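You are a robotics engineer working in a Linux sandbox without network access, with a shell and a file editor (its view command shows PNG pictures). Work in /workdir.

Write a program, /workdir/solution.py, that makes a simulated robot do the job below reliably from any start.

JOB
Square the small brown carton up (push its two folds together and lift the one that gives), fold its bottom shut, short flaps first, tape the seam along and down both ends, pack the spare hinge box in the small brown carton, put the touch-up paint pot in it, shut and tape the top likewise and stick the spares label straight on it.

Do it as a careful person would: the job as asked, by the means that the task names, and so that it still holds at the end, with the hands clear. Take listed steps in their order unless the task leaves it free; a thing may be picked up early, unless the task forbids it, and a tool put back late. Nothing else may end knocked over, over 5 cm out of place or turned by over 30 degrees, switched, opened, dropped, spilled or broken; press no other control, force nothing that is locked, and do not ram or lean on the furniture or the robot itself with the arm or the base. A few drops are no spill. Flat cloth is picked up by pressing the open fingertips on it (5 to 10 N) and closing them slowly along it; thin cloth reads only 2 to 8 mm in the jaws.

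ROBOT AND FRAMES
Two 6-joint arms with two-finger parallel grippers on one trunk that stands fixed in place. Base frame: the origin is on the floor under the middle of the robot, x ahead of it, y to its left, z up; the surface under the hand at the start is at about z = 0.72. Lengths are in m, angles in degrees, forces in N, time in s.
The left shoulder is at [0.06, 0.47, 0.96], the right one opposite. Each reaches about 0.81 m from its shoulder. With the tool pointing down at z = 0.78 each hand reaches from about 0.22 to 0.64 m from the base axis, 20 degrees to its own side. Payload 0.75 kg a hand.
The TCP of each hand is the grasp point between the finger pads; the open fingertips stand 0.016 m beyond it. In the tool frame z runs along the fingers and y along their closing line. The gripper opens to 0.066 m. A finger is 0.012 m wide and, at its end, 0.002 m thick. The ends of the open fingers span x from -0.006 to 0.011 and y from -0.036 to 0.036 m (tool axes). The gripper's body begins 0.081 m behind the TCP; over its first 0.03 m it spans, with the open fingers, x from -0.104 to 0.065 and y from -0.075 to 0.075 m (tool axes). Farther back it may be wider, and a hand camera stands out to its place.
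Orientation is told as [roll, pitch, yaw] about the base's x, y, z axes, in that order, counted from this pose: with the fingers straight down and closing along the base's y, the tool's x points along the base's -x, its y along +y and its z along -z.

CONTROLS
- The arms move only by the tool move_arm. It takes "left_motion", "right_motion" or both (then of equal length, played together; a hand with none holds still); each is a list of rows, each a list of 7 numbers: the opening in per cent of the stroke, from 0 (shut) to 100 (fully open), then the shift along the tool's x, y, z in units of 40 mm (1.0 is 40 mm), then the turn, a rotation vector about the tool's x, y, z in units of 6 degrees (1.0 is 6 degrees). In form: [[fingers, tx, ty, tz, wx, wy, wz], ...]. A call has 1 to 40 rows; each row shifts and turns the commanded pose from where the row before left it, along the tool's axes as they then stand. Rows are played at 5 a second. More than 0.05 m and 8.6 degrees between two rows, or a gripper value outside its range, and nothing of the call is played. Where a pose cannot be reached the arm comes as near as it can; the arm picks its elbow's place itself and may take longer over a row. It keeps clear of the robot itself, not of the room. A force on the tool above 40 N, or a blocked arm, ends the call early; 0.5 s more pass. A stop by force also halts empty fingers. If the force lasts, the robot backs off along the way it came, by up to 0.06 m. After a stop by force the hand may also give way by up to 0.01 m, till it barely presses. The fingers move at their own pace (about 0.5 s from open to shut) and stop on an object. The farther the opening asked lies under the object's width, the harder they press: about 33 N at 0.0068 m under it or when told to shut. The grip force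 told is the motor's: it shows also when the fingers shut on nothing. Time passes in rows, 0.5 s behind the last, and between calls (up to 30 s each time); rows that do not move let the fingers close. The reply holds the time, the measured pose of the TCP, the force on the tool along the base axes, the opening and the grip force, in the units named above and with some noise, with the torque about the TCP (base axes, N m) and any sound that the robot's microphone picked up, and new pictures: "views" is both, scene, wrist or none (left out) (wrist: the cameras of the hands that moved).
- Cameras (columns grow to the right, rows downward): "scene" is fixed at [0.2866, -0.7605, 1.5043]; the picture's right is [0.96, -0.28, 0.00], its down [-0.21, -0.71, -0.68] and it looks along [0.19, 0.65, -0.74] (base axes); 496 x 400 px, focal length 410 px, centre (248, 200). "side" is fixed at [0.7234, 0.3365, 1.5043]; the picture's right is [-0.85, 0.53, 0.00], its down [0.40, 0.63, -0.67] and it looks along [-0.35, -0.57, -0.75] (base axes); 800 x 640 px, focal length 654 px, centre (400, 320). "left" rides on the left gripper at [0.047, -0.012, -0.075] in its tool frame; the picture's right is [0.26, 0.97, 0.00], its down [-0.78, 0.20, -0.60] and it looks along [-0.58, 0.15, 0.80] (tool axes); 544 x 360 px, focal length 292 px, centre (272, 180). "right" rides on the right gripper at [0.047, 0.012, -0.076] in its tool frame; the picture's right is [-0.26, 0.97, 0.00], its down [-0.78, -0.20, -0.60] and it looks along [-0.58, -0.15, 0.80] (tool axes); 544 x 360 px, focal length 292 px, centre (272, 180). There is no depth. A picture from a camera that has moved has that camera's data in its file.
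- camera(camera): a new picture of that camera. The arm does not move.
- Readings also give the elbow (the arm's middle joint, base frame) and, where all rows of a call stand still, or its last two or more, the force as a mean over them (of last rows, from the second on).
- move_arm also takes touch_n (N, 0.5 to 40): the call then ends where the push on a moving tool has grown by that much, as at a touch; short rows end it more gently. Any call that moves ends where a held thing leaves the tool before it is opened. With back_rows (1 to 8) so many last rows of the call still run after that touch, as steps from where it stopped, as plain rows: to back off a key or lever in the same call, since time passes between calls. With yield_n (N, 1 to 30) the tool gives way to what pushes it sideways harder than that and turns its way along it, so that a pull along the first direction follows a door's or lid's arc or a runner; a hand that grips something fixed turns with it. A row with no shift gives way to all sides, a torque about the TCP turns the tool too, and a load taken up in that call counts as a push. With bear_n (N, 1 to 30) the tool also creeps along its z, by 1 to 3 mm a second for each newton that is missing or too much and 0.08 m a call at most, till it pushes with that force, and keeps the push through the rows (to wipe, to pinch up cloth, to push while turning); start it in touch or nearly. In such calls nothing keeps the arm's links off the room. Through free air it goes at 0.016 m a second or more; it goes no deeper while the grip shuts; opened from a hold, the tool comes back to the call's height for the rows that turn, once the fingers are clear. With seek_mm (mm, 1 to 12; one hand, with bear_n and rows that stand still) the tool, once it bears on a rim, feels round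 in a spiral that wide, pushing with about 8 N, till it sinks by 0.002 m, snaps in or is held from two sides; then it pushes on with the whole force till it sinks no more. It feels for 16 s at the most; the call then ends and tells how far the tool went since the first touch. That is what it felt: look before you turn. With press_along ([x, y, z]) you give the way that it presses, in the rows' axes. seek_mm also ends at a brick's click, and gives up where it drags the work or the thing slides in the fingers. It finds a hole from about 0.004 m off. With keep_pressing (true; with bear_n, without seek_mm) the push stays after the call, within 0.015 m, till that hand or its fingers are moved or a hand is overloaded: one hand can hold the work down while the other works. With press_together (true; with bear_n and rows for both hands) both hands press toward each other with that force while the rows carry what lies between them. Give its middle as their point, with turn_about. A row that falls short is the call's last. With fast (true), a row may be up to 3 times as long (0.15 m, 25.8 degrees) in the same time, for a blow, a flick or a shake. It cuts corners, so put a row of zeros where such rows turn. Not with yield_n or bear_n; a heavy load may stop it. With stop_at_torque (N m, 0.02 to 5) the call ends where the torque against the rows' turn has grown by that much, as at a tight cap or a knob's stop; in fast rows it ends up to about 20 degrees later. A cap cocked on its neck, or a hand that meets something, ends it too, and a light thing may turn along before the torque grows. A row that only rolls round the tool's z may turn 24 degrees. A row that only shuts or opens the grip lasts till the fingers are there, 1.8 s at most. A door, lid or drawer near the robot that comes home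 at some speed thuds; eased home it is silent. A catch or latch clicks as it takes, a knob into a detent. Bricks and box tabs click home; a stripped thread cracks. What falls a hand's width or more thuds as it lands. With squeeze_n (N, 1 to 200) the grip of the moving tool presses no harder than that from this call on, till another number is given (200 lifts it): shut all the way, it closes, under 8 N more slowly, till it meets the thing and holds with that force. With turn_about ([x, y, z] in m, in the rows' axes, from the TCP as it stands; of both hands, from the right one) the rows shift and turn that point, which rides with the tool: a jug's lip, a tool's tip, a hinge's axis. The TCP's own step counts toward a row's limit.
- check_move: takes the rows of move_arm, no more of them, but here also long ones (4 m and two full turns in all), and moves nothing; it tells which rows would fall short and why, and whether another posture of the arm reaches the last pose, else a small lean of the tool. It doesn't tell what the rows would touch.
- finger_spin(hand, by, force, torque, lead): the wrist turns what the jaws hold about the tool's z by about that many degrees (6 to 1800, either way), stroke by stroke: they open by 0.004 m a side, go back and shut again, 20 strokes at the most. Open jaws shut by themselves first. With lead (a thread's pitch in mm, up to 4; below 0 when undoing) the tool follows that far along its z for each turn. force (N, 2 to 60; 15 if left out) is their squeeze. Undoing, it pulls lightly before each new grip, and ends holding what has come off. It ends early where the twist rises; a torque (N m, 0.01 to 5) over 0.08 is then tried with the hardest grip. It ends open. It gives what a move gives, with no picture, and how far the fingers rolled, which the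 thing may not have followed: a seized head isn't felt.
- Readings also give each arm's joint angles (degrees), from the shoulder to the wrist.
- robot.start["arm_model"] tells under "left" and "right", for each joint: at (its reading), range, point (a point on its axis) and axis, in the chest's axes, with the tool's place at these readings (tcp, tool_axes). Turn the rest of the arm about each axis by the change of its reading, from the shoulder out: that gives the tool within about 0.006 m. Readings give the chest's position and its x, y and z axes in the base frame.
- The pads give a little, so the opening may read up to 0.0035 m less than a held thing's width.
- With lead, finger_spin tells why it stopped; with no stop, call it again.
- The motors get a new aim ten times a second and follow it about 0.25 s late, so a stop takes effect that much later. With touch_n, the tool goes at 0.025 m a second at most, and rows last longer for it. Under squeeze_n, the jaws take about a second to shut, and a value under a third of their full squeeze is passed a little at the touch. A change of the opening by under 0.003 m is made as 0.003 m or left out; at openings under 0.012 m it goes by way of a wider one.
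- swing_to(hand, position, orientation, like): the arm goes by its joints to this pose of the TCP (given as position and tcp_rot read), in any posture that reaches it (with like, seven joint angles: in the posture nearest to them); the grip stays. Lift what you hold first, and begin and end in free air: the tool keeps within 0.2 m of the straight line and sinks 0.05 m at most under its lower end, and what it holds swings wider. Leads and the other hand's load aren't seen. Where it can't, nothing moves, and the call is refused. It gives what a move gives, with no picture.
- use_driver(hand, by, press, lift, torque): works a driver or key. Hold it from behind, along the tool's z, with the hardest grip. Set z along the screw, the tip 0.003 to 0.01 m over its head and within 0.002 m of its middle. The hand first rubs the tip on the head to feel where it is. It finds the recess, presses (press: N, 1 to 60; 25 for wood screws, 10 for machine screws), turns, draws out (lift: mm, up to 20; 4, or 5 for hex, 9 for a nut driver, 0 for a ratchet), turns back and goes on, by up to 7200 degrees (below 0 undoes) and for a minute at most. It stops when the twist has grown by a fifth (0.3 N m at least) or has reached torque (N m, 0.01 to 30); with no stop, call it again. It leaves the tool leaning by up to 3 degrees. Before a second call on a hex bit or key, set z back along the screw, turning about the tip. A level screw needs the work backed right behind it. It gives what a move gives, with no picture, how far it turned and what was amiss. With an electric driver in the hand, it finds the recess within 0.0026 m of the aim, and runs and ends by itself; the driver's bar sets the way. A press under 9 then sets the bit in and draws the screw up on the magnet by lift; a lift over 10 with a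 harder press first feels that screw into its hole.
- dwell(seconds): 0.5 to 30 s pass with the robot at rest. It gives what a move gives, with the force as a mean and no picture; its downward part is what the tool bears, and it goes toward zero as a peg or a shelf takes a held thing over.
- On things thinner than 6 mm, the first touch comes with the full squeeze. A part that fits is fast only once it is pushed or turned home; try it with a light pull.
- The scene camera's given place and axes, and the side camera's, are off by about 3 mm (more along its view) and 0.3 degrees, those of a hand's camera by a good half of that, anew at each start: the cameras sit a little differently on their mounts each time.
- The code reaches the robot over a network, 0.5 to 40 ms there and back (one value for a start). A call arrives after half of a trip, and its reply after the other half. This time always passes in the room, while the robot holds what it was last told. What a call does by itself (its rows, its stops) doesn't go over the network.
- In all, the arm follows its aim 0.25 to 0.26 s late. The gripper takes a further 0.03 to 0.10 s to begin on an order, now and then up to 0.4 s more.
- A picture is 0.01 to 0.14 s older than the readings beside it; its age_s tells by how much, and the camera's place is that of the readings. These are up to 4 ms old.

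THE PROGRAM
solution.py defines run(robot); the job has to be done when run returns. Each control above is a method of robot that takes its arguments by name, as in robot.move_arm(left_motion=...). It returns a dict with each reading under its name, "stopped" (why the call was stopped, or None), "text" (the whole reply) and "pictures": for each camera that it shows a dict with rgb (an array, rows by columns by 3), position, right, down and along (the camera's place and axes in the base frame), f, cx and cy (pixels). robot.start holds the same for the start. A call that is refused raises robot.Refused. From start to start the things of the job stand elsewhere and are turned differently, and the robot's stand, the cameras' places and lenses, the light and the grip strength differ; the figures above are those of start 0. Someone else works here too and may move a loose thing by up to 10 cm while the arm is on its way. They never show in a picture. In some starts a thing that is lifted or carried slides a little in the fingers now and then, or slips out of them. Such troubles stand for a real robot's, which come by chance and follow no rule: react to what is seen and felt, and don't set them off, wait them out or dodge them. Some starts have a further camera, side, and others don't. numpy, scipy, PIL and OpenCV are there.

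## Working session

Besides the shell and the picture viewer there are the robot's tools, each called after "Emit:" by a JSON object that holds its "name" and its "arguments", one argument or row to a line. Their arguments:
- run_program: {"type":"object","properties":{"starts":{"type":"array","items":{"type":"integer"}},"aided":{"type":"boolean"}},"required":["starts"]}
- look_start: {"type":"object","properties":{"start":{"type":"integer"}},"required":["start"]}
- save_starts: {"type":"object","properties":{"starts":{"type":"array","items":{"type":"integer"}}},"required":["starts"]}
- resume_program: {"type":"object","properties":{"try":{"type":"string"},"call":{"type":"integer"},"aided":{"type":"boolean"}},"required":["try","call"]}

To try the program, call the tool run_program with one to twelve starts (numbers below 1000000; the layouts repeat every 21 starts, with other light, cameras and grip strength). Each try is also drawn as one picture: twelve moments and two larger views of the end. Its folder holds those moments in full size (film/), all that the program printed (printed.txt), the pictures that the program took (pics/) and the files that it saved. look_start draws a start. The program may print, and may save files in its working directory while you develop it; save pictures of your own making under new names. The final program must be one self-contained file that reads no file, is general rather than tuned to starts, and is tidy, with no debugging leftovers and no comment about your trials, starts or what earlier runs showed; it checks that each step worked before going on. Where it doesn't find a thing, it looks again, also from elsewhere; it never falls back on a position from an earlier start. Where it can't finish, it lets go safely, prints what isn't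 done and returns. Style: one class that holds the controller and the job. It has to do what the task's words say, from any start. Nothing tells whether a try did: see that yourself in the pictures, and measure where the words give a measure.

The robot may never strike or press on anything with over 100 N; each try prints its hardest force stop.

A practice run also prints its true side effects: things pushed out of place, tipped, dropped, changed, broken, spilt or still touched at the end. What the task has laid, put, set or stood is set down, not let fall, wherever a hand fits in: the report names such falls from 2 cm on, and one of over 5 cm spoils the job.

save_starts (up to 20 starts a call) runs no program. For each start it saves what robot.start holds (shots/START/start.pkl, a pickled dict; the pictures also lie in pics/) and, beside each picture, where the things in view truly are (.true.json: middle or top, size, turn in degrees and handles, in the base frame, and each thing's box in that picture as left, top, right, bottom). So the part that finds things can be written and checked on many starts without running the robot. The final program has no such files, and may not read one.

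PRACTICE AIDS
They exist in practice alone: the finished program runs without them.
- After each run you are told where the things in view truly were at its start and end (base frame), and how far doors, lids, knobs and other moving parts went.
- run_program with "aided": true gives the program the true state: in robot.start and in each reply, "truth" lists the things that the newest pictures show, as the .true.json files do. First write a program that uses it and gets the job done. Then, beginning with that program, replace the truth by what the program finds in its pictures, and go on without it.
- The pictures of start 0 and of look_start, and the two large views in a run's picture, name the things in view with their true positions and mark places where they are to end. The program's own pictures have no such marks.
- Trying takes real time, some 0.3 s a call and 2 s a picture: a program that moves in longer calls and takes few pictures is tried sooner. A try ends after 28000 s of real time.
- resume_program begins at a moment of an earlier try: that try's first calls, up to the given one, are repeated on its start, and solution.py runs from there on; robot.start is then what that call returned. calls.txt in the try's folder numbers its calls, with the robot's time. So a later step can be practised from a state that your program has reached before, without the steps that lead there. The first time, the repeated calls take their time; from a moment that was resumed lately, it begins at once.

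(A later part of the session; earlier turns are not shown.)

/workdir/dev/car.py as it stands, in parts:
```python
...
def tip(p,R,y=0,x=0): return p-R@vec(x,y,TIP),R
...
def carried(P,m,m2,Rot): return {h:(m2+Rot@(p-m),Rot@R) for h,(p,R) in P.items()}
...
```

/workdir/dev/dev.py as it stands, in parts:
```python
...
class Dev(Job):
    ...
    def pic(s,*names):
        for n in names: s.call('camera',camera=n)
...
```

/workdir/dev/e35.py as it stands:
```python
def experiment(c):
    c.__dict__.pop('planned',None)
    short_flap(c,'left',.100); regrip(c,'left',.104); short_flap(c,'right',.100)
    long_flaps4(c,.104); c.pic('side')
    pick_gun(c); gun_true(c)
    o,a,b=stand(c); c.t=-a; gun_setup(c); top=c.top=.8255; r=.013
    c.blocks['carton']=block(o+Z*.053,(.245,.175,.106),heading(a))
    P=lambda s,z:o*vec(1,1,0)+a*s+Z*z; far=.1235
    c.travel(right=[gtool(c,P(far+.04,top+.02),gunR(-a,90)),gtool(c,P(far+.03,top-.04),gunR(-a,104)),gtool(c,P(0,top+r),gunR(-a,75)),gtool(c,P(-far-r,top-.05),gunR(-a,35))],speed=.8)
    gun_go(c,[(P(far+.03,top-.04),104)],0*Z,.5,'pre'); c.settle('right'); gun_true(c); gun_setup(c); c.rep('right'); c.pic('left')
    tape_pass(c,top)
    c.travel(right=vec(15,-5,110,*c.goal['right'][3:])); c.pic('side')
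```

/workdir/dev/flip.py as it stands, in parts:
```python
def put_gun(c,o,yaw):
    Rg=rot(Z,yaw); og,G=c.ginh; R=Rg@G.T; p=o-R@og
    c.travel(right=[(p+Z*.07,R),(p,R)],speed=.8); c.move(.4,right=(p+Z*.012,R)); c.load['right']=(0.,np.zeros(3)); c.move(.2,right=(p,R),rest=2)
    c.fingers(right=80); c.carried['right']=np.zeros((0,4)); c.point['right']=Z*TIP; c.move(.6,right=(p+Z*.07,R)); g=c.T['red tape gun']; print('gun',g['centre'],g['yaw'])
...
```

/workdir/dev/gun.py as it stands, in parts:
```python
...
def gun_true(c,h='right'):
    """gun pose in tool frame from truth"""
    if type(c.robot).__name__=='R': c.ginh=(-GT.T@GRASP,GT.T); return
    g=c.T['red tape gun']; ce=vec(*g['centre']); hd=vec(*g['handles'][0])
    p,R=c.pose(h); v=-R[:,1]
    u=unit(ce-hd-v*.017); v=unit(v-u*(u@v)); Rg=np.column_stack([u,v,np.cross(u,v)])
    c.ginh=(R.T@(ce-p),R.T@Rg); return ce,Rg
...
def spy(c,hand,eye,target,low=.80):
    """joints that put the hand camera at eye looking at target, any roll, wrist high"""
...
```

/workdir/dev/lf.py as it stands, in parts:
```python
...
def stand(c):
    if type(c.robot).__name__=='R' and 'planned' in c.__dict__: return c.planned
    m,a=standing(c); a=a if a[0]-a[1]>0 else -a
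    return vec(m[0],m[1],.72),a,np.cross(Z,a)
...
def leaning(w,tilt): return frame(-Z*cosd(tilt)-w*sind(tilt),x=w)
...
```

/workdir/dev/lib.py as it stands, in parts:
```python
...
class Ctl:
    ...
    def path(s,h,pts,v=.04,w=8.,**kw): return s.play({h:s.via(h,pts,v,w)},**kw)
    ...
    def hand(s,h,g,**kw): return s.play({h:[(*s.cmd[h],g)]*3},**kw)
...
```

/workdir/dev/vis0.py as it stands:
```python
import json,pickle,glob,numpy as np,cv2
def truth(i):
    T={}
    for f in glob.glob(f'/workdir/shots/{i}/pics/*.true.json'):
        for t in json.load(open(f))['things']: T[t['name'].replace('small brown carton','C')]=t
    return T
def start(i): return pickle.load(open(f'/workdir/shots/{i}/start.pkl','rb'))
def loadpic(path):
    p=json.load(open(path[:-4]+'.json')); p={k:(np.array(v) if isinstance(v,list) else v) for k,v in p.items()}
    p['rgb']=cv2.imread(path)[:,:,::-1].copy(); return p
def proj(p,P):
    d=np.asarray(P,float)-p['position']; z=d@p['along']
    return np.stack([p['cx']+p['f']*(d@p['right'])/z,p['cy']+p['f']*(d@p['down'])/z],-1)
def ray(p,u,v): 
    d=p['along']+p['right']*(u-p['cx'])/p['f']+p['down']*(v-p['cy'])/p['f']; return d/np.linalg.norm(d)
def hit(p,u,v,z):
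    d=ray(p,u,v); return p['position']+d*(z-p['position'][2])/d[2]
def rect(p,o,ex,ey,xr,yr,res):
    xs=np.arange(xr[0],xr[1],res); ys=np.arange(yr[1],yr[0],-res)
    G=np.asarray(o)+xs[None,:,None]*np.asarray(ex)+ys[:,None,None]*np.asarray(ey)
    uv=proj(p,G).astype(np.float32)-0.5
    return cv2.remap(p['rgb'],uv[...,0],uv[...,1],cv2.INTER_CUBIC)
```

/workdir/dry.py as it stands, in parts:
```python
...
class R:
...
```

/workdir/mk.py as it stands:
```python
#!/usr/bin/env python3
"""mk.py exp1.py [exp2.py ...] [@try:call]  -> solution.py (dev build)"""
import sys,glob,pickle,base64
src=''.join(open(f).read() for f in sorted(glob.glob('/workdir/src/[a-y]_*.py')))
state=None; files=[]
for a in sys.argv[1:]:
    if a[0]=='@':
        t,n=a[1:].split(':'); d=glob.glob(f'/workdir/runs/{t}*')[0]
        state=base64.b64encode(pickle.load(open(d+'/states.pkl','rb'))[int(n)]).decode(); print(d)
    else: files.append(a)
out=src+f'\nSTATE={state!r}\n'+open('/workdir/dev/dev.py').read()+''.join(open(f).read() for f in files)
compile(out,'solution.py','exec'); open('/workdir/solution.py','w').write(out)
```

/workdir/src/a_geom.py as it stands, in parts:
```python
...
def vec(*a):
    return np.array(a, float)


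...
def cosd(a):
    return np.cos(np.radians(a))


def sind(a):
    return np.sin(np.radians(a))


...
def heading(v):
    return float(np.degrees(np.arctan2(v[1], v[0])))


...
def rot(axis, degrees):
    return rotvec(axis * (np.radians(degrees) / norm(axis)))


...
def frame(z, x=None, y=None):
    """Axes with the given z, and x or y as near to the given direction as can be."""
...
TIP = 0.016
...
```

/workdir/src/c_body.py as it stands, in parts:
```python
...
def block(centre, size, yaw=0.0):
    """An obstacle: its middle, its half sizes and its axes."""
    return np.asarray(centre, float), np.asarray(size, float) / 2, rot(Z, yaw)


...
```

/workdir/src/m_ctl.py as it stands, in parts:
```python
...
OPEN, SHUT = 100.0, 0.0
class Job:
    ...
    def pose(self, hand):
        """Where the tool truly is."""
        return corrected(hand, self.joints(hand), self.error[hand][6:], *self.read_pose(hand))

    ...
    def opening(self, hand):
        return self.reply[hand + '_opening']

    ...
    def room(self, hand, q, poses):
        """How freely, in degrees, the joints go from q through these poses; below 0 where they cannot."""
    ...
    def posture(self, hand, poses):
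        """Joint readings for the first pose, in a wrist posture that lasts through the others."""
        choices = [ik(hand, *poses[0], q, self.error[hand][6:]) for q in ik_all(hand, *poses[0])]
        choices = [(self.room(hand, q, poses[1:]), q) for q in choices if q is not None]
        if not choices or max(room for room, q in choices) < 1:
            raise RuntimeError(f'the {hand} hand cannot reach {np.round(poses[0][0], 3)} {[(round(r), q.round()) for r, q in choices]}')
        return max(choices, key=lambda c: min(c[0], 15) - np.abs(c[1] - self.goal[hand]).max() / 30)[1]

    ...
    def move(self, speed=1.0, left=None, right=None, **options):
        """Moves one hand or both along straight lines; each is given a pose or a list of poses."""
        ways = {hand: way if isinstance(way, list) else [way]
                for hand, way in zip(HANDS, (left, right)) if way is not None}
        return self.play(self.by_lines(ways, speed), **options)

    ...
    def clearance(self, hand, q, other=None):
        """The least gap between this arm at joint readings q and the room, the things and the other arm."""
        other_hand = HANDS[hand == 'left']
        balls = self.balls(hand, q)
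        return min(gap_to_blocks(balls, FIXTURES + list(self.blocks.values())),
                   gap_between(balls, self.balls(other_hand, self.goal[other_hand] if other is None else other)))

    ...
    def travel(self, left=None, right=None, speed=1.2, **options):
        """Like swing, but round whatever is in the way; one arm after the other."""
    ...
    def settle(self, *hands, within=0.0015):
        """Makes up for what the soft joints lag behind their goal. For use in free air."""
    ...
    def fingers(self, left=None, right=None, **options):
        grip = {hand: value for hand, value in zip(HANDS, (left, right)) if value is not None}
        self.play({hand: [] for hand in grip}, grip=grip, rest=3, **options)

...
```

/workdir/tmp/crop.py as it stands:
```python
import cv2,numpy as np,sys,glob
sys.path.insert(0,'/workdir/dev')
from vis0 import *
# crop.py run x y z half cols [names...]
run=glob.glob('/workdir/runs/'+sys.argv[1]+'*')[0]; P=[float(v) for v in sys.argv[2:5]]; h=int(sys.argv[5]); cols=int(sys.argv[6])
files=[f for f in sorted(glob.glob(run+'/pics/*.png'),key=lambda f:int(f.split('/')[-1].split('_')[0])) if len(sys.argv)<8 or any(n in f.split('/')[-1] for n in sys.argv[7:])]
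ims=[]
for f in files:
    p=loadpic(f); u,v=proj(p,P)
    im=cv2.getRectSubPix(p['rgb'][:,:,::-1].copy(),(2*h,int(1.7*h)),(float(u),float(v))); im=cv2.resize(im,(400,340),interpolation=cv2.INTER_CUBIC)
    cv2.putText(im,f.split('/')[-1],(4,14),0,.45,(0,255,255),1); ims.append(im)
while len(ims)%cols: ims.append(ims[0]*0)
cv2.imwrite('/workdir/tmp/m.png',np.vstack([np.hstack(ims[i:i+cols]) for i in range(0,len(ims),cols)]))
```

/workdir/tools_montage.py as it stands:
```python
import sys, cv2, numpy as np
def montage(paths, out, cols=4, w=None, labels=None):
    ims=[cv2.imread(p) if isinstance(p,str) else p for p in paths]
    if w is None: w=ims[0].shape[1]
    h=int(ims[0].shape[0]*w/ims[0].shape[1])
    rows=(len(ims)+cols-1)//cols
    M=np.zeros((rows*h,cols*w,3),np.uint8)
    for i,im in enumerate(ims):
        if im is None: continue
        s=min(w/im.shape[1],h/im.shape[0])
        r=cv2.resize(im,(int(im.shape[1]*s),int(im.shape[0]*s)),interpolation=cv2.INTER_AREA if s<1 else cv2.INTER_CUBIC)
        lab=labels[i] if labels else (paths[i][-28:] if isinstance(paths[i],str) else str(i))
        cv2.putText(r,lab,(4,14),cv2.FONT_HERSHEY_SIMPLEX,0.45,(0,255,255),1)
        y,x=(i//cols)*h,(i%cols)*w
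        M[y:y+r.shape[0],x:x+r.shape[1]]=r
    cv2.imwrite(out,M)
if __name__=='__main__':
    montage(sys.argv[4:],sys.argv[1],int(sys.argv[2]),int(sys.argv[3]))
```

Emit:
{"name": "resume_program", "arguments": {
  "try": "059_start10",
  "call": 252,
  "aided": true
}}

```text
start 10: the program ran to its end; ended at 644 s after 76 calls; force stops 0; side effects: spares gun is still touched; picture: runs/062_start10/film.png
truly, at the start (base frame, m): small brown carton middle [0.42, -0.015, 0.722], turned -85.0 degrees; spare hinge box middle [0.453, -0.429, 0.741], turned -104.0 degrees; small brown carton inside top [0.375, -0.019, 0.808], turned -85.0 degrees; touch-up paint pot middle [0.56, -0.414, 0.748], turned -125.0 degrees; spares label middle [0.587, 0.168, 0.795], turned -119.0 degrees; small brown carton back wall middle [0.436, -0.184, 0.732], turned to 178.0 degrees (shut 90.0, open 0.0); small brown carton back top flap middle [0.529, -0.175, 0.732], turned to 0.0 degrees (shut 90.0, open 0.0); small brown carton back bottom flap middle [0.342, -0.192, 0.732], turned to 0.0 degrees (shut 90.0, open 0.0); small brown carton left bottom flap middle [0.327, 0.012, 0.729], turned to 0.0 degrees (shut 90.0, open 0.0); small brown carton front bottom flap middle [0.326, -0.023, 0.722], turned to 0.0 degrees (shut 90.0, open 0.0); small brown carton left wall middle [0.416, 0.02, 0.729], turned to 2.0 degrees (shut 90.0, open 0.0); red tape gun middle [0.434, -0.557, 0.749], turned -1.0 degrees; small brown carton left top flap middle [0.506, 0.029, 0.729], turned to 0.0 degrees (shut 90.0, open 0.0); carton leaflet middle [0.799, -0.185, 0.853], turned -92.0 degrees; small brown carton front top flap middle [0.513, -0.006, 0.722], turned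 to 0.0 degrees (shut 90.0, open 0.0)
truly, at the end (base frame, m): small brown carton middle [0.33, -0.162, 0.772], turned 155.0 degrees; spares label middle [0.587, 0.168, 0.795], turned -119.0 degrees; red tape gun middle [0.483, -0.519, 1.041], turned -113.0 degrees; small brown carton back top flap middle [0.387, -0.044, 0.823], turned to 90.4 degrees (shut 90.0, open 0.0); small brown carton back wall middle [0.405, -0.005, 0.772], turned to 89.6 degrees (shut 90.0, open 0.0); small brown carton right top flap middle [0.296, -0.05, 0.818], turned to 91.6 degrees (shut 90.0, open 0.0); small brown carton left top flap middle [0.439, -0.117, 0.818], turned to 91.7 degrees (shut 90.0, open 0.0); small brown carton front top flap middle [0.348, -0.123, 0.823], turned to 90.3 degrees (shut 90.0, open 0.0); small brown carton right wall middle [0.257, -0.031, 0.772], turned to 90.4 degrees (shut 90.0, open 0.0); small brown carton left wall middle [0.478, -0.135, 0.772], turned to 90.4 degrees (shut 90.0, open 0.0); label feeder middle [0.61, 0.155, 0.757], turned -119.0 degrees; orange t-shirt middle [0.427, -0.747, 0.764], its own corners (two of the hem, then the upper outer ends) [[0.333, -0.755, 0.723], [0.437, -0.729, 0.722], [0.346, -0.876, 0.732], [0.358, -0.688, 0.721]], the middle of its top edge [0.537, -0.779, 0.725], 12% lying open
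truly, parts that move: small brown carton back wall turns from 90 (shut) to 0 (open) degrees: 178 at the start, 89.6 to 178 on the way, 89.6 at the end; small brown carton back top flap turns from 90 (shut) to 0 (open) degrees: 0 at the start, 0 to 90.4 on the way, 90.4 at the end; small brown carton back bottom flap turns from 90 (shut) to 0 (open) degrees: 0 at the start, 0 to 90.4 on the way, 90 at the end; small brown carton left bottom flap turns from 90 (shut) to 0 (open) degrees: 0 at the start, 0 to 94.2 on the way, 94 at the end; small brown carton front bottom flap turns from 90 (shut) to 0 (open) degrees: 0 at the start, 0 to 90.4 on the way, 90 at the end; small brown carton left wall turns from 90 (shut) to 0 (open) degrees: 2 at the start, 2 to 90.4 on the way, 90.4 at the end; small brown carton left top flap turns from 90 (shut) to 0 (open) degrees: 0 at the start, 0 to 166.9 on the way, 91.7 at the end; small brown carton front top flap turns from 90 (shut) to 0 (open) degrees: 0 at the start, 0 to 90.4 on the way, 90.3 at the end
 4.  2.] [ 4. -1.  0.] [-6.  9. 11.] [ 1. -0.  7.]
#292  r p[ 0.389 -0.567  0.749] e[1. 0. 0.] F[ 4. -1. -1.] q[-28.  27. 146. 151.  35.  10.] o0.0525
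#293  gun ce[-0.  1.  0.] he[0. 2. 1.] roller[ 0.578 -0.594  0.75 ] low 0.72 F[ 3. -2.  0.] T[-0.06, -0.08, 0.01]
#294  r p[ 0.384 -0.566  0.835] e[-4.  2. -4.] F[-1. -2. -9.] q[-28.   4. 148. 118.  19.  46.] o0.0217
#294  gun ce[-0.  1. -0.] he[ 0.  2. -0.] roller[ 0.574 -0.592  0.833] low 0.802 F[-1. -2. -9.] T[0.03, 0.18, 0.02]
#297 pre 153 0 -40 | 155 6 -31 | 154 9 -30 b 104 F -11 -2 -4 C 367 -84 -26
#299  r p[ 0.573 -0.184  0.96 ] e[-0.  0. -1.] F[ 0.  0. -0.] q[ 14.  32.  77.  60.  54. -65.] o0.0217
#301 near 137 0 -40 | 136 0 -47 | 137 0 -48 b 104 F 14 3 -5 C 367 -84 -26
#302 TEXT heard: rip
#302 wall 137 0 -40 | 130 -2 -45 | 137 -1 -49 b 103 F 12 0 -6 C 367 -84 -26
#303 TEXT heard: rip
#303 up 137 0 0 | 128 -4 -6 | 136 -2 -11 b 103 F 5 -1 -10 C 367 -84 -26
#304 corner 127 0 21 | 110 2 16 | 116 5 13 b 97 F 13 4 -4 C 367 -84 -26
#305 over 118 0 19 | 113 0 15 | 118 3 13 b 84 F 11 5 -4 C 367 -84 -26
#306 TEXT heard: rip
#306 press 116 0 13 | 113 -1 13 | 118 2 11 b 78 F 7 3 10 C 367 -84 -26
#307 TEXT heard: rip
#307 top 84 0 13 | 87 -5 13 | 92 -4 11 b 75 F 6 2 10 C 367 -84 -26
#312 TEXT heard: rip
#312 top 40 1 13 | 43 -3 13 | 48 -1 11 b 75 F 6 2 12 C 367 -85 -26
#313 TEXT heard: rip
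#313 top 0 0 13 | 3 -4 13 | 8 -1 11 b 75 F 7 3 12 C 367 -85 -26
#314 TEXT heard: rip
#314 top -40 0 13 | -34 -4 13 | -28 -3 11 b 71 F 3 2 9 C 367 -85 -26
#315 TEXT heard: rip, rip
#315 top -80 0 13 | -75 -3 8 | -61 -1 11 b 54 F 1 -6 5 C 367 -85 -26
#316 TEXT heard: rip
#316 top -105 0 13 | -105 -1 6 | -95 1 10 b 41 F 1 -8 2 C 367 -85 -26
#317 TEXT heard: rip
#317 edge -119 0 13 | -118 -1 5 | -106 2 12 b 32 F 1 -8 1 C 367 -85 -26
#318 TEXT heard: rip
#318 beyond -138 0 -8 | -140 1 -10 | -135 1 -9 b 32 F 1 -8 0 C 367 -85 -26
#319 in -136 0 -10 | -138 1 -7 | -136 -1 -10 b 32 F -7 5 3 C 367 -85 -26
#320 TEXT heard: rip
#320 down -138 1 -50 | -135 0 -44 | -137 -6 -51 b 34 F -8 2 6 C 368 -85 -26
#321 TEXT heard: snap, rip
#321 tilt44 -138 1 -50 | -131 -4 -47 | -135 -9 -54 b 44 F -7 12 -7 C 368 -85 -26
#322 TEXT heard: snap
#322 tilt52 -138 1 -50 | -130 -3 -48 | -137 -8 -55 b 52 F -6 13 -6 C 368 -85 -26
#323 tilt60 -138 1 -50 | -133 -3 -47 | -141 -8 -53 b 60 F -6 11 -4 C 369 -85 -26
#324 away -165 1 -40 | -160 -3 -40 | -169 -7 -46 b 58 F 2 -9 -2 C 369 -85 -26
#325 away -185 1 80 | -183 0 76 | -193 -3 69 b 62 F -1 1 -9 C 369 -85 -26
```

```bash
cd /workdir
head -30 runs/062_start10/printed.txt | cut -c1-120; ls runs/062_start10/pics; python3 tmp/crop.py 062 .37 -.085 .82 150 3
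```

```text
#256 arc C[0.311, -0.171, 0.772] yaw 154.0 tilt 90 wall 90 botLRFB 94 92 90 90 top 0 86 1 2
     [-5. -4.  4.] [-0. -1. -0.] [-6. 12.  5.] [ 1. -1.  8.]
#257 plunged C[0.311, -0.171, 0.772] yaw 154.0 tilt 90 wall 90 botLRFB 94 92 90 90 top 0 130 1 2
#258 STOP stopped in row 10 (left hand): the held thing left the tool; the commanded pose is now the
#258 shut C[0.311, -0.172, 0.772] yaw 153.0 tilt 90 wall 90 botLRFB 94 92 90 90 top 0 172 3 2
0.011
     [-0. -1.  0.] [ 0. -0. -0.] [-2.  4.  4.] [-1. -1.  0.]
#260 out C[0.311, -0.172, 0.772] yaw 153.0 tilt 90 wall 90 botLRFB 94 91 90 90 top 0 92 2 1
#266 regrip C[0.311, -0.172, 0.772] yaw 153.0 tilt 90 wall 90 botLRFB 94 90 90 90 top 0 92 2 1
#270 arc C[0.309, -0.172, 0.772] yaw 152.0 tilt 90 wall 90 botLRFB 94 90 90 90 top 82 92 1 0
     [-0. -1. -1.] [ 7. -4.  7.] [ 1.  0. -0.] [ 1. -1.  7.]
#271 plunged C[0.309, -0.172, 0.772] yaw 152.0 tilt 90 wall 90 botLRFB 94 90 90 90 top 134 92 1 0
#272 shut C[0.311, -0.171, 0.772] yaw 153.0 tilt 90 wall 90 botLRFB 94 90 90 90 top 167 92 1 0
0.0135
     [ 1.  0. -0.] [1. 7. 9.] [ 2. -2.  0.] [-10.  -7.   8.]
#274 out C[0.311, -0.171, 0.772] yaw 153.0 tilt 90 wall 90 botLRFB 94 90 90 90 top 92 92 1 1
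#279 right folded C[0.329, -0.161, 0.772] yaw 154.0 tilt 90 wall 90 botLRFB 94 90 90 90 top 92 92 88 2
     [15. 10. -0.] [ 4. -1.  2.] [3. 1. 0.] [0. 1. 7.]
#284 left folded C[0.328, -0.162, 0.772] yaw 154.0 tilt 90 wall 90 botLRFB 94 90 90 90 top 92 92 90 90
     [17.  9.  1.] [ 4. -1.  0.] [3. 1. 7.] [-0. -0.  8.]
#287 held C[0.328, -0.162, 0.772] yaw 154.0 tilt 90 wall 90 botLRFB 94 90 90 90 top 92 92 90 90
     [-3.  4.  2.] [ 4. -1.  0.] [-6.  9. 11.] [ 1. -0.  7.]
#292  r p[ 0.389 -0.567  0.749] e[1. 0. 0.] F[ 4. -1. -1.] q[-28.  27. 146. 151.  35.  10.] o0.0525
#293  gun ce[-0.  1.  0.] he[0. 2. 1.] roller[ 0.578 -0.594  0.75 ] low 0.72 F[ 3. -2.  0.] T[-0.06, -0.08, 0.01]
#294  r p[ 0.384 -0.566  0.835] e[-4.  2. -4.] F[-1. -2. -9.] q[-28.   4. 148. 118.  19.  46.] o0.0217
#294  gun ce[-0.  1. -0.] he[ 0.  2. -0.] roller[ 0.574 -0.592  0.833] low 0.802 F[-1. -2. -9.] T[0.03, 0.18, 0.02]
#297 pre 153 0 -40 | 155 6 -31 | 154 9 -30 b 104 F -11 -2 -4 C 367 -84 -26
#299  r p[ 0.573 -0.184  0.96 ] e[-0.  0. -1.] F[ 0.  0. -0.] q[ 14.  32.  77.  60.  54. -65.] o0.0217
#301 near 137 0 -40 | 136 0 -47 | 137 0 -48 b 104 F 14 3 -5 C 367 -84 -26
#302 TEXT heard: rip
349_side.json
349_side.png
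361_left.json
361_left.png
391_side.json
391_side.png
```

View /workdir/tmp/m.png

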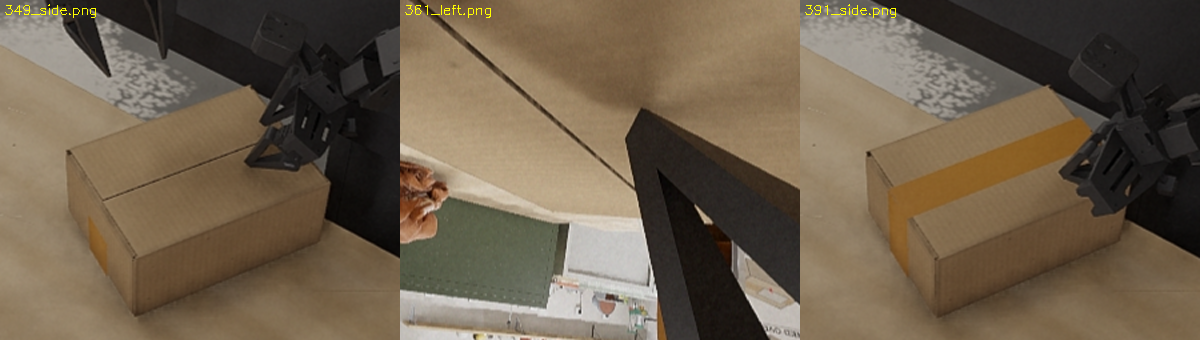

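```bash
cd /workdir && cat > dev/e36.py <<'E'
def experiment(c):
    gun_true(c); put_gun(c,vec(.434,-.557,.749),-1); c.travel(right=vec(15,-5,110,0,70,0))
    L=c.T['spares label']; p=vec(*L['centre']); u=rot(Z,L['yaw'])@X; v=rot(Z,L['yaw'])@Y; print(L,c.T['label feeder'])
    c.blocks['feeder']=block(vec(*c.T['label feeder']['centre']),(.12,.14,.08),L['yaw'])
    for eye in(p-v*.17+Z*.12,p+u*.17-v*.05+Z*.03,p-v*.2+Z*.0+u*.02):
        try: c.travel(left=spy(c,'left',eye,p-v*.03,.745),grip={'left':OPEN}); c.pic('left')
        except RuntimeError as e: print(e)
    c.pic('side')
E
./mk.py $(cat L) dev/e36.py @062:328 && ./dry.py 10 | tail -5 | cut -c1-200
```

```text
/workdir/runs/062_start10
gun [0.483, -0.519, 1.041] -113.0
{'name': 'spares label', 'centre': [0.587, 0.168, 0.795], 'size': [0.076, 0.114, 0.0], 'yaw': -119.0, 'tilt': 0, 'foot_top_z': [0.794, 0.796]} {'name': 'label feeder', 'centre': [0.61, 0.155, 0.757], 
WARN q3 left 64 []
WARN q3 left 64 []
```

Emit:
{"name": "resume_program", "arguments": {
  "try": "062_start10",
  "call": 328,
  "aided": true
}}

```text
start 10: the program ran to its end; ended at 688 s after 15 calls; force stops 0; side effects: none; picture: runs/063_start10/film.png
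truly, at the start (base frame, m): small brown carton middle [0.42, -0.015, 0.722], turned -85.0 degrees; spare hinge box middle [0.453, -0.429, 0.741], turned -104.0 degrees; small brown carton inside top [0.375, -0.019, 0.808], turned -85.0 degrees; touch-up paint pot middle [0.56, -0.414, 0.748], turned -125.0 degrees; spares label middle [0.587, 0.168, 0.795], turned -119.0 degrees; small brown carton back wall middle [0.436, -0.184, 0.732], turned to 178.0 degrees (shut 90.0, open 0.0); small brown carton back top flap middle [0.529, -0.175, 0.732], turned to 0.0 degrees (shut 90.0, open 0.0); small brown carton back bottom flap middle [0.342, -0.192, 0.732], turned to 0.0 degrees (shut 90.0, open 0.0); small brown carton left bottom flap middle [0.327, 0.012, 0.729], turned to 0.0 degrees (shut 90.0, open 0.0); small brown carton front bottom flap middle [0.326, -0.023, 0.722], turned to 0.0 degrees (shut 90.0, open 0.0); small brown carton left wall middle [0.416, 0.02, 0.729], turned to 2.0 degrees (shut 90.0, open 0.0); red tape gun middle [0.434, -0.557, 0.749], turned -1.0 degrees; small brown carton left top flap middle [0.506, 0.029, 0.729], turned to 0.0 degrees (shut 90.0, open 0.0); carton leaflet middle [0.799, -0.185, 0.853], turned -92.0 degrees; small brown carton front top flap middle [0.513, -0.006, 0.722], turned to 0.0 degrees (shut 90.0, open 0.0)
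truly, at the end (base frame, m): small brown carton middle [0.33, -0.162, 0.772], turned 155.0 degrees; spares label middle [0.587, 0.168, 0.795], turned -119.0 degrees; label feeder middle [0.61, 0.155, 0.757], turned -119.0 degrees; small brown carton back wall middle [0.405, -0.005, 0.772], turned to 89.6 degrees (shut 90.0, open 0.0); small brown carton back top flap middle [0.387, -0.044, 0.823], turned to 90.4 degrees (shut 90.0, open 0.0); red tape gun middle [0.439, -0.547, 0.749], turned 3.0 degrees; small brown carton front top flap middle [0.348, -0.123, 0.823], turned to 90.3 degrees (shut 90.0, open 0.0); small brown carton right top flap middle [0.296, -0.05, 0.818], turned to 91.6 degrees (shut 90.0, open 0.0); small brown carton left top flap middle [0.439, -0.117, 0.818], turned to 91.7 degrees (shut 90.0, open 0.0); small brown carton right wall middle [0.257, -0.031, 0.772], turned to 90.4 degrees (shut 90.0, open 0.0); small brown carton left wall middle [0.478, -0.135, 0.772], turned to 90.4 degrees (shut 90.0, open 0.0); orange t-shirt middle [0.427, -0.747, 0.764], its own corners (two of the hem, then the upper outer ends) [[0.333, -0.755, 0.723], [0.437, -0.729, 0.722], [0.346, -0.876, 0.732], [0.358, -0.688, 0.721]], the middle of its top edge [0.537, -0.779, 0.725], 12% lying open
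truly, parts that move: small brown carton back wall turns from 90 (shut) to 0 (open) degrees: 178 at the start, 89.6 to 178 on the way, 89.6 at the end; small brown carton back top flap turns from 90 (shut) to 0 (open) degrees: 0 at the start, 0 to 90.4 on the way, 90.4 at the end; small brown carton back bottom flap turns from 90 (shut) to 0 (open) degrees: 0 at the start, 0 to 90.4 on the way, 90 at the end; small brown carton left bottom flap turns from 90 (shut) to 0 (open) degrees: 0 at the start, 0 to 94.2 on the way, 94 at the end; small brown carton front bottom flap turns from 90 (shut) to 0 (open) degrees: 0 at the start, 0 to 90.4 on the way, 90 at the end; small brown carton left wall turns from 90 (shut) to 0 (open) degrees: 2 at the start, 2 to 90.4 on the way, 90.4 at the end; small brown carton left top flap turns from 90 (shut) to 0 (open) degrees: 0 at the start, 0 to 166.9 on the way, 91.7 at the end; small brown carton front top flap turns from 90 (shut) to 0 (open) degrees: 0 at the start, 0 to 90.4 on the way, 90.3 at the end
gun [0.439, -0.547, 0.749] 3.0
{'name': 'spares label', 'centre': [0.587, 0.168, 0.795], 'size': [0.076, 0.114, 0.0], 'yaw': -119.0, 'tilt': 0, 'foot_top_z': [0.794, 0.796]} {'name': 'label feeder', 'centre': [0.61, 0.155, 0.757], 'size': [0.12, 0.118, 0.075], 'yaw': -119.0, 'tilt': 0, 'foot_top_z': [0.72, 0.795]}
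```

```bash
cd /workdir && ls runs/063_start10/pics && python3 tools_montage.py tmp/m.png 2 544 $(ls runs/063_start10/pics/*left.png) start0/pics/000_scene.png
```

```text
392_side.json
392_side.png
401_left.json
401_left.png
405_left.json
405_left.png
407_left.json
407_left.png
408_side.json
408_side.png
```

View /workdir/tmp/m.png

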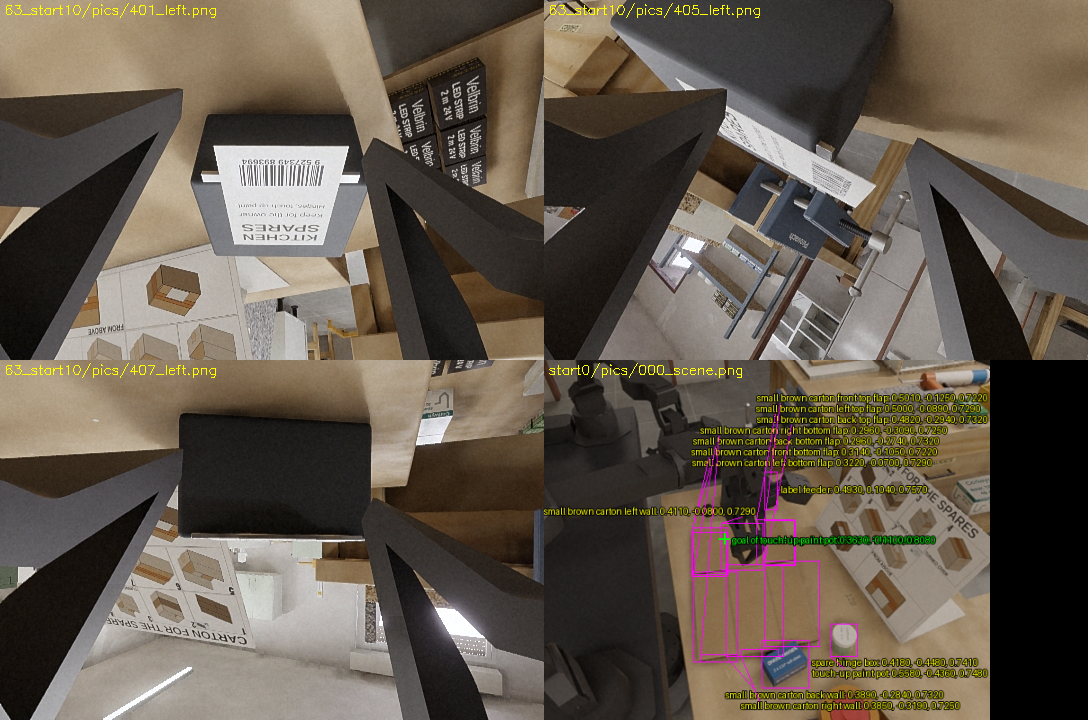

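```bash
cd /workdir && cat > dev/label.py <<'E'
def lstate(c,tag):
    if type(c.robot).__name__=='R': return
    L=c.T['spares label']; F=c.T['label feeder']; p,R=c.pose('left')
    print(f'#{c.n}',tag,'tip',p+R[:,2]*TIP,'L',L['centre'],L['yaw'],L['tilt'],L['foot_top_z'],L['size'],'F',F['centre'],F['yaw'],c.opening('left'))
def pinch(p,v,tilt,f=1): return tip(p,frame(v*cosd(tilt)-Z*sind(tilt),x=np.cross(Z,v)*f))
def take_label(c):
    L=c.T['spares label']; p=vec(*L['centre']); v=rot(Z,L['yaw'])@Y; e=p-v*(.057-.013); h='left'
    c.blocks['feeder']=block(vec(*c.T['label feeder']['centre']),(.12,.14,.08),L['yaw'])
    best=None
    for f in(1,-1):
        way=[pinch(e-v*.05+Z*.005,v,28,f),pinch(e,v,28,f),pinch(e+Z*.1,v,28,f)]
        try: q=c.posture(h,way)
        except RuntimeError: continue
        r=min(c.room(h,q,way[1:]),20)+100*min(c.clearance(h,q),.05); print(f,r,q.round())
        if best is None or r>best[0]: best=r,q,f
    r,q,f=best; c.lf=f; P=lambda d,z,t=28:pinch(e+v*d+Z*z,v,t,f)
    c.travel(left=q,grip={h:45}); c.settle(h); c.move(.3,left=P(0,0)); c.settle(h); lstate(c,'at'); c.pic('left')
    c.fingers(left=SHUT); lstate(c,'shut'); c.pic('side')
    for d,z in((.002,.02),(.01,.045),(.025,.075),(.035,.1),(.03,.13)):
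        c.move(.3,left=P(d,z)); lstate(c,'peel'); c.pic('side')
    c.pic('left')
E
cat > dev/e37.py <<'E'
def experiment(c):
    c.travel(right=spy(c,'right',vec(.45,-.2,.93),vec(.78,-.185,.84),.86)); c.pic('right'); c.travel(right=vec(15,-5,110,0,70,0))
    take_label(c)
E
echo 'dev/gun.py dev/car.py dev/fold.py dev/lf.py dev/tape.py dev/flip.py dev/pack.py dev/sf.py dev/label.py' > L
./mk.py $(cat L) dev/e37.py @063:343 && ./dry.py 10 | tail -5 | cut -c1-200
```

```text
/workdir/runs/063_start10
1 24.079187219544824 [ 30.  33. 126.   2. -41. -88.]
-1 24.079187219544846 [ 30.  33. 126.   2. -41.  92.]
```

Emit:
{"name": "resume_program", "arguments": {
  "try": "063_start10",
  "call": 343,
  "aided": true
}}

```text
start 10: the program ran to its end; ended at 711 s after 25 calls; force stops 0; side effects: spares label is still touched; picture: runs/064_start10/film.png
truly, at the start (base frame, m): small brown carton middle [0.42, -0.015, 0.722], turned -85.0 degrees; spare hinge box middle [0.453, -0.429, 0.741], turned -104.0 degrees; small brown carton inside top [0.375, -0.019, 0.808], turned -85.0 degrees; touch-up paint pot middle [0.56, -0.414, 0.748], turned -125.0 degrees; spares label middle [0.587, 0.168, 0.795], turned -119.0 degrees; small brown carton back wall middle [0.436, -0.184, 0.732], turned to 178.0 degrees (shut 90.0, open 0.0); small brown carton back top flap middle [0.529, -0.175, 0.732], turned to 0.0 degrees (shut 90.0, open 0.0); small brown carton back bottom flap middle [0.342, -0.192, 0.732], turned to 0.0 degrees (shut 90.0, open 0.0); small brown carton left bottom flap middle [0.327, 0.012, 0.729], turned to 0.0 degrees (shut 90.0, open 0.0); small brown carton front bottom flap middle [0.326, -0.023, 0.722], turned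 to 0.0 degrees (shut 90.0, open 0.0); small brown carton left wall middle [0.416, 0.02, 0.729], turned to 2.0 degrees (shut 90.0, open 0.0); red tape gun middle [0.434, -0.557, 0.749], turned -1.0 degrees; small brown carton left top flap middle [0.506, 0.029, 0.729], turned to 0.0 degrees (shut 90.0, open 0.0); carton leaflet middle [0.799, -0.185, 0.853], turned -92.0 degrees; small brown carton front top flap middle [0.513, -0.006, 0.722], turned to 0.0 degrees (shut 90.0, open 0.0)
truly, at the end (base frame, m): small brown carton middle [0.33, -0.162, 0.772], turned 155.0 degrees; spares label middle [0.605, 0.158, 0.897], turned -119.0 degrees; label feeder middle [0.61, 0.155, 0.757], turned -119.0 degrees; small brown carton back wall middle [0.405, -0.005, 0.772], turned to 89.6 degrees (shut 90.0, open 0.0); red tape gun middle [0.439, -0.547, 0.749], turned 3.0 degrees; small brown carton back top flap middle [0.387, -0.044, 0.823], turned to 90.4 degrees (shut 90.0, open 0.0); small brown carton front top flap middle [0.348, -0.123, 0.823], turned to 90.3 degrees (shut 90.0, open 0.0); small brown carton left top flap middle [0.439, -0.117, 0.818], turned to 91.7 degrees (shut 90.0, open 0.0); small brown carton left wall middle [0.478, -0.135, 0.772], turned to 90.4 degrees (shut 90.0, open 0.0); small brown carton right top flap middle [0.296, -0.05, 0.818], turned to 91.6 degrees (shut 90.0, open 0.0); vice jaw middle [0.764, 0.49, 0.813], slid to -0.002 (shut -0.002, open 0.055); small brown carton right wall middle [0.257, -0.031, 0.772], turned to 90.4 degrees (shut 90.0, open 0.0); orange t-shirt middle [0.427, -0.747, 0.764], its own corners (two of the hem, then the upper outer ends) [[0.333, -0.755, 0.723], [0.437, -0.729, 0.722], [0.346, -0.876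, 0.732], [0.358, -0.688, 0.721]], the middle of its top edge [0.537, -0.779, 0.725], 12% lying open
truly, parts that move: small brown carton back wall turns from 90 (shut) to 0 (open) degrees: 178 at the start, 89.6 to 178 on the way, 89.6 at the end; small brown carton back top flap turns from 90 (shut) to 0 (open) degrees: 0 at the start, 0 to 90.4 on the way, 90.4 at the end; small brown carton back bottom flap turns from 90 (shut) to 0 (open) degrees: 0 at the start, 0 to 0 on the way, 0 at the end; small brown carton left bottom flap turns from 90 (shut) to 0 (open) degrees: 0 at the start, 0 to 0 on the way, 0 at the end; small brown carton front bottom flap turns from 90 (shut) to 0 (open) degrees: 0 at the start, 0 to 0 on the way, 0 at the end; small brown carton left wall turns from 90 (shut) to 0 (open) degrees: 2 at the start, 2 to 90.4 on the way, 90.4 at the end; small brown carton left top flap turns from 90 (shut) to 0 (open) degrees: 0 at the start, 0 to 91.7 on the way, 91.7 at the end; small brown carton front top flap turns from 90 (shut) to 0 (open) degrees: 0 at the start, 0 to 90.3 on the way, 90.3 at the end
1 24.079187219544824 [ 30.  33. 126.   2. -41. -88.]
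-1 24.079187219544846 [ 30.  33. 126.   2. -41.  92.]
#354 at tip [0.548 0.191 0.792] L [0.587, 0.168, 0.795] -119.0 0 [0.794, 0.796] [0.076, 0.114, 0.0] F [0.61, 0.155, 0.757] -119.0 0.03
#356 shut tip [0.552 0.189 0.806] L [0.59, 0.166, 0.803] -119.0 0 [0.795, 0.812] [0.076, 0.114, 0.0] F [0.61, 0.155, 0.757] -119.0 0.0
#358 peel tip [0.55  0.189 0.814] L [0.588, 0.167, 0.807] -119.0 10 [0.795, 0.82] [0.076, 0.114, 0.0] F [0.61, 0.155, 0.757] -119.0 0.0
#360 peel tip [0.557 0.186 0.839] L [0.592, 0.165, 0.82] -119.0 27 [0.795, 0.845] [0.076, 0.114, 0.0] F [0.61, 0.155, 0.757] -119.0 0.0
#362 peel tip [0.569 0.178 0.869] L [0.599, 0.161, 0.84] -119.0 40 [0.805, 0.874] [0.076, 0.114, 0.0] F [0.61, 0.155, 0.757] -119.0 0.0
#364 peel tip [0.578 0.173 0.893] L [0.608, 0.155, 0.864] -119.0 40 [0.829, 0.899] [0.076, 0.114, 0.0] F [0.61, 0.155, 0.757] -119.0 0.0
#366 peel tip [0.576 0.176 0.926] L [0.605, 0.158, 0.897] -119.0 41 [0.862, 0.932] [0.076, 0.114, 0.0] F [0.61, 0.155, 0.757] -119.0 0.0
```

```bash
cd /workdir && ls runs/064_start10/pics | grep png | tr '\n' ' '; python3 tmp/crop.py 064 .56 .18 .85 110 3 side; cp tmp/m.png tmp/m1.png; python3 - <<'E'
import sys; sys.path.insert(0,'/workdir/dev')
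from vis0 import *
import glob
a=cv2.imread('tmp/m1.png')[:340]
fs=sorted(glob.glob('runs/064_start10/pics/*right.png')); r=cv2.imread(fs[-1]); ls=sorted(glob.glob('runs/064_start10/pics/*left.png'))
b=np.hstack([cv2.resize(r,(800,529),interpolation=cv2.INTER_CUBIC),np.vstack([cv2.resize(cv2.imread(ls[-2]),(400,264)),cv2.resize(cv2.imread(ls[-1]),(400,265))])])
m=cv2.imread('tmp/m1.png'); a=np.hstack([m[:340,400:800],m[340:680,:400],m[340:680,800:1200]])
cv2.imwrite('tmp/m.png',np.vstack([a,b]))
E
```

```text
410_side.png 412_right.png 422_left.png 424_side.png 426_side.png 428_side.png 430_side.png 432_side.png 434_side.png 435_left.png 
```

View /workdir/tmp/m.png

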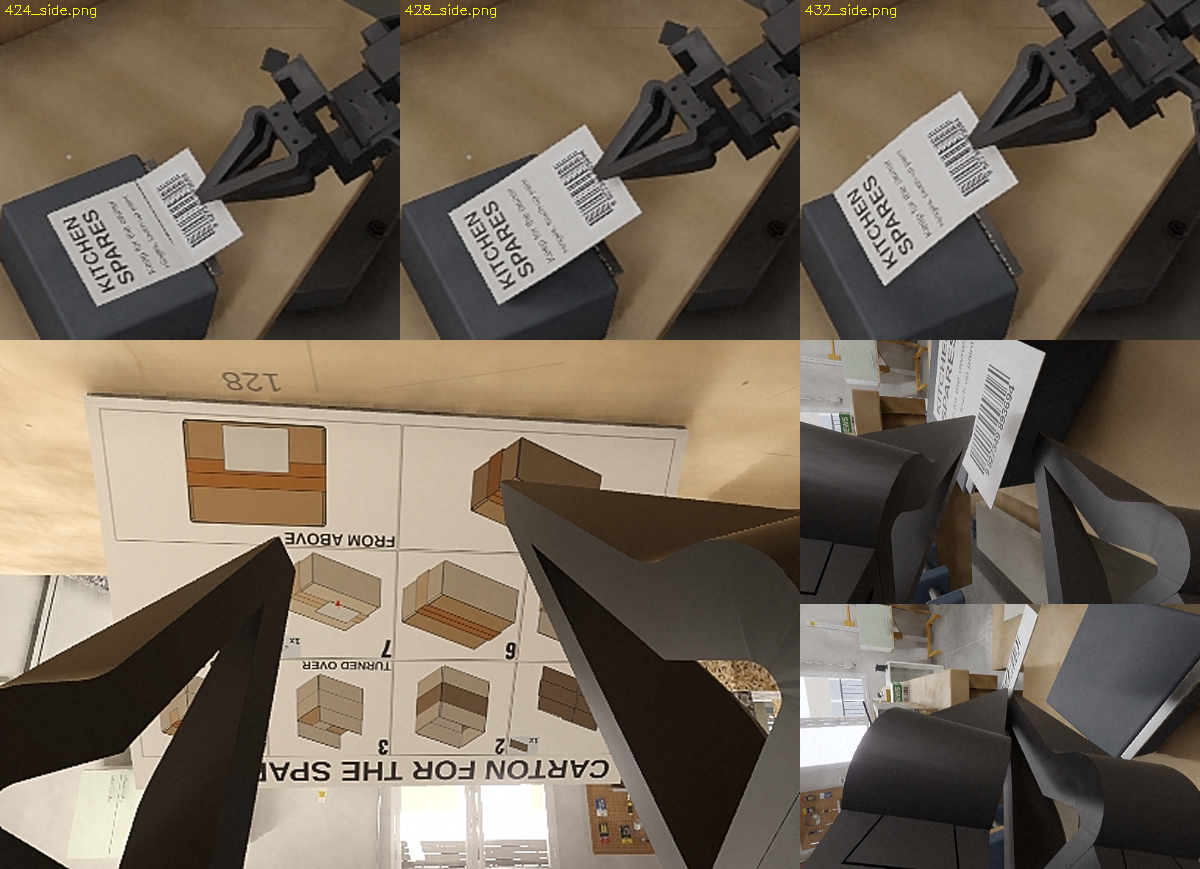

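```bash
cd /workdir
cat >> dev/label.py <<'E'
def lloc(c,tag):
    if type(c.robot).__name__=='R': return
    L=c.T['spares label']; o,a,b=stand(c); loc=lambda p:(vec((p-o)@a,(p-o)@b,p[2]-.8255)*1000).round()
    t=lambda h:loc(c.pose(h)[0]+c.pose(h)[1][:,2]*TIP)
    print(f'#{c.n}',tag,t('left'),t('right'),'L',loc(vec(*L['centre'])),round(L['yaw']+90-heading(a)),L['tilt'],L['foot_top_z'],(o[:2]*1000).round(),round(heading(a)))
def put_label(c):
    o,a,b=stand(c); top=.8255; f=c.lf; e=o*vec(1,1,0)+b*.043+Z*top
    P=lambda s,z,t:pinch(e+a*s+Z*z,a,t,f)
    arc=[P(.057-.101*cosd(t+13),.101*sind(t+13)+.001,t) for t in(15,)]+[P(.057-.101*cosd(u),.101*sind(u)+.001,t) for u,t in((20,16),(12,20),(6,26),(3.5,29))]
    c.blocks['carton']=block(o+Z*.053,(.245,.175,.106),heading(a))
    c.carried['left']=np.array([(0,0,.06,.045),(0,0,.1,.04)])
    c.travel(left=[(arc[0][0]+Z*.04,arc[0][1])]+arc,speed=.7); c.settle('left'); lloc(c,'over'); c.carried['left']=np.zeros((0,4))
    for w in arc: c.move(.3,left=w); lloc(c,'lay')
    c.pic('side')
    R=leaning(-b,40); Q=lambda s,z:tip(e+a*s+Z*z,R,x=.005)
    c.travel(right=[Q(.035,.05),Q(.035,0),Q(-.05,0)],grip={'right':SHUT}); c.move(.4,right=Q(.035,0)); c.move(right=Q(.035,0),press={'right':R.T@(-Z*6)},rest=2)
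    c.move(.3,right=Q(.0,0)); lloc(c,'pressed')
    c.move(.2,left=P(-.044,.010,29),grip={'left':20},rest=2); lloc(c,'opened'); c.pic('side')
    c.move(.2,left=P(-.075,.014,29)); lloc(c,'back'); c.pic('side'); c.move(.5,left=P(-.1,.07,29)); lloc(c,'back')
    c.travel(left=vec(35,0,110,*c.goal['left'][3:]))
    c.move(.3,right=Q(-.055,0)); lloc(c,'wiped'); c.move(.3,right=Q(.055,0)); lloc(c,'wiped')
    c.move(.4,right=Q(.055,.05),press={'right':np.zeros(3)}); c.travel(right=vec(15,-5,110,0,70,0)); lloc(c,'end'); c.pic('side')
E
cat > dev/e38.py <<'E'
def experiment(c):
    c.__dict__.pop('planned',None); put_label(c)
E
./mk.py $(cat L) dev/e38.py @064:368 && ./dry.py 10 | tail -5 | cut -c1-200
```

```text
/workdir/runs/064_start10
```

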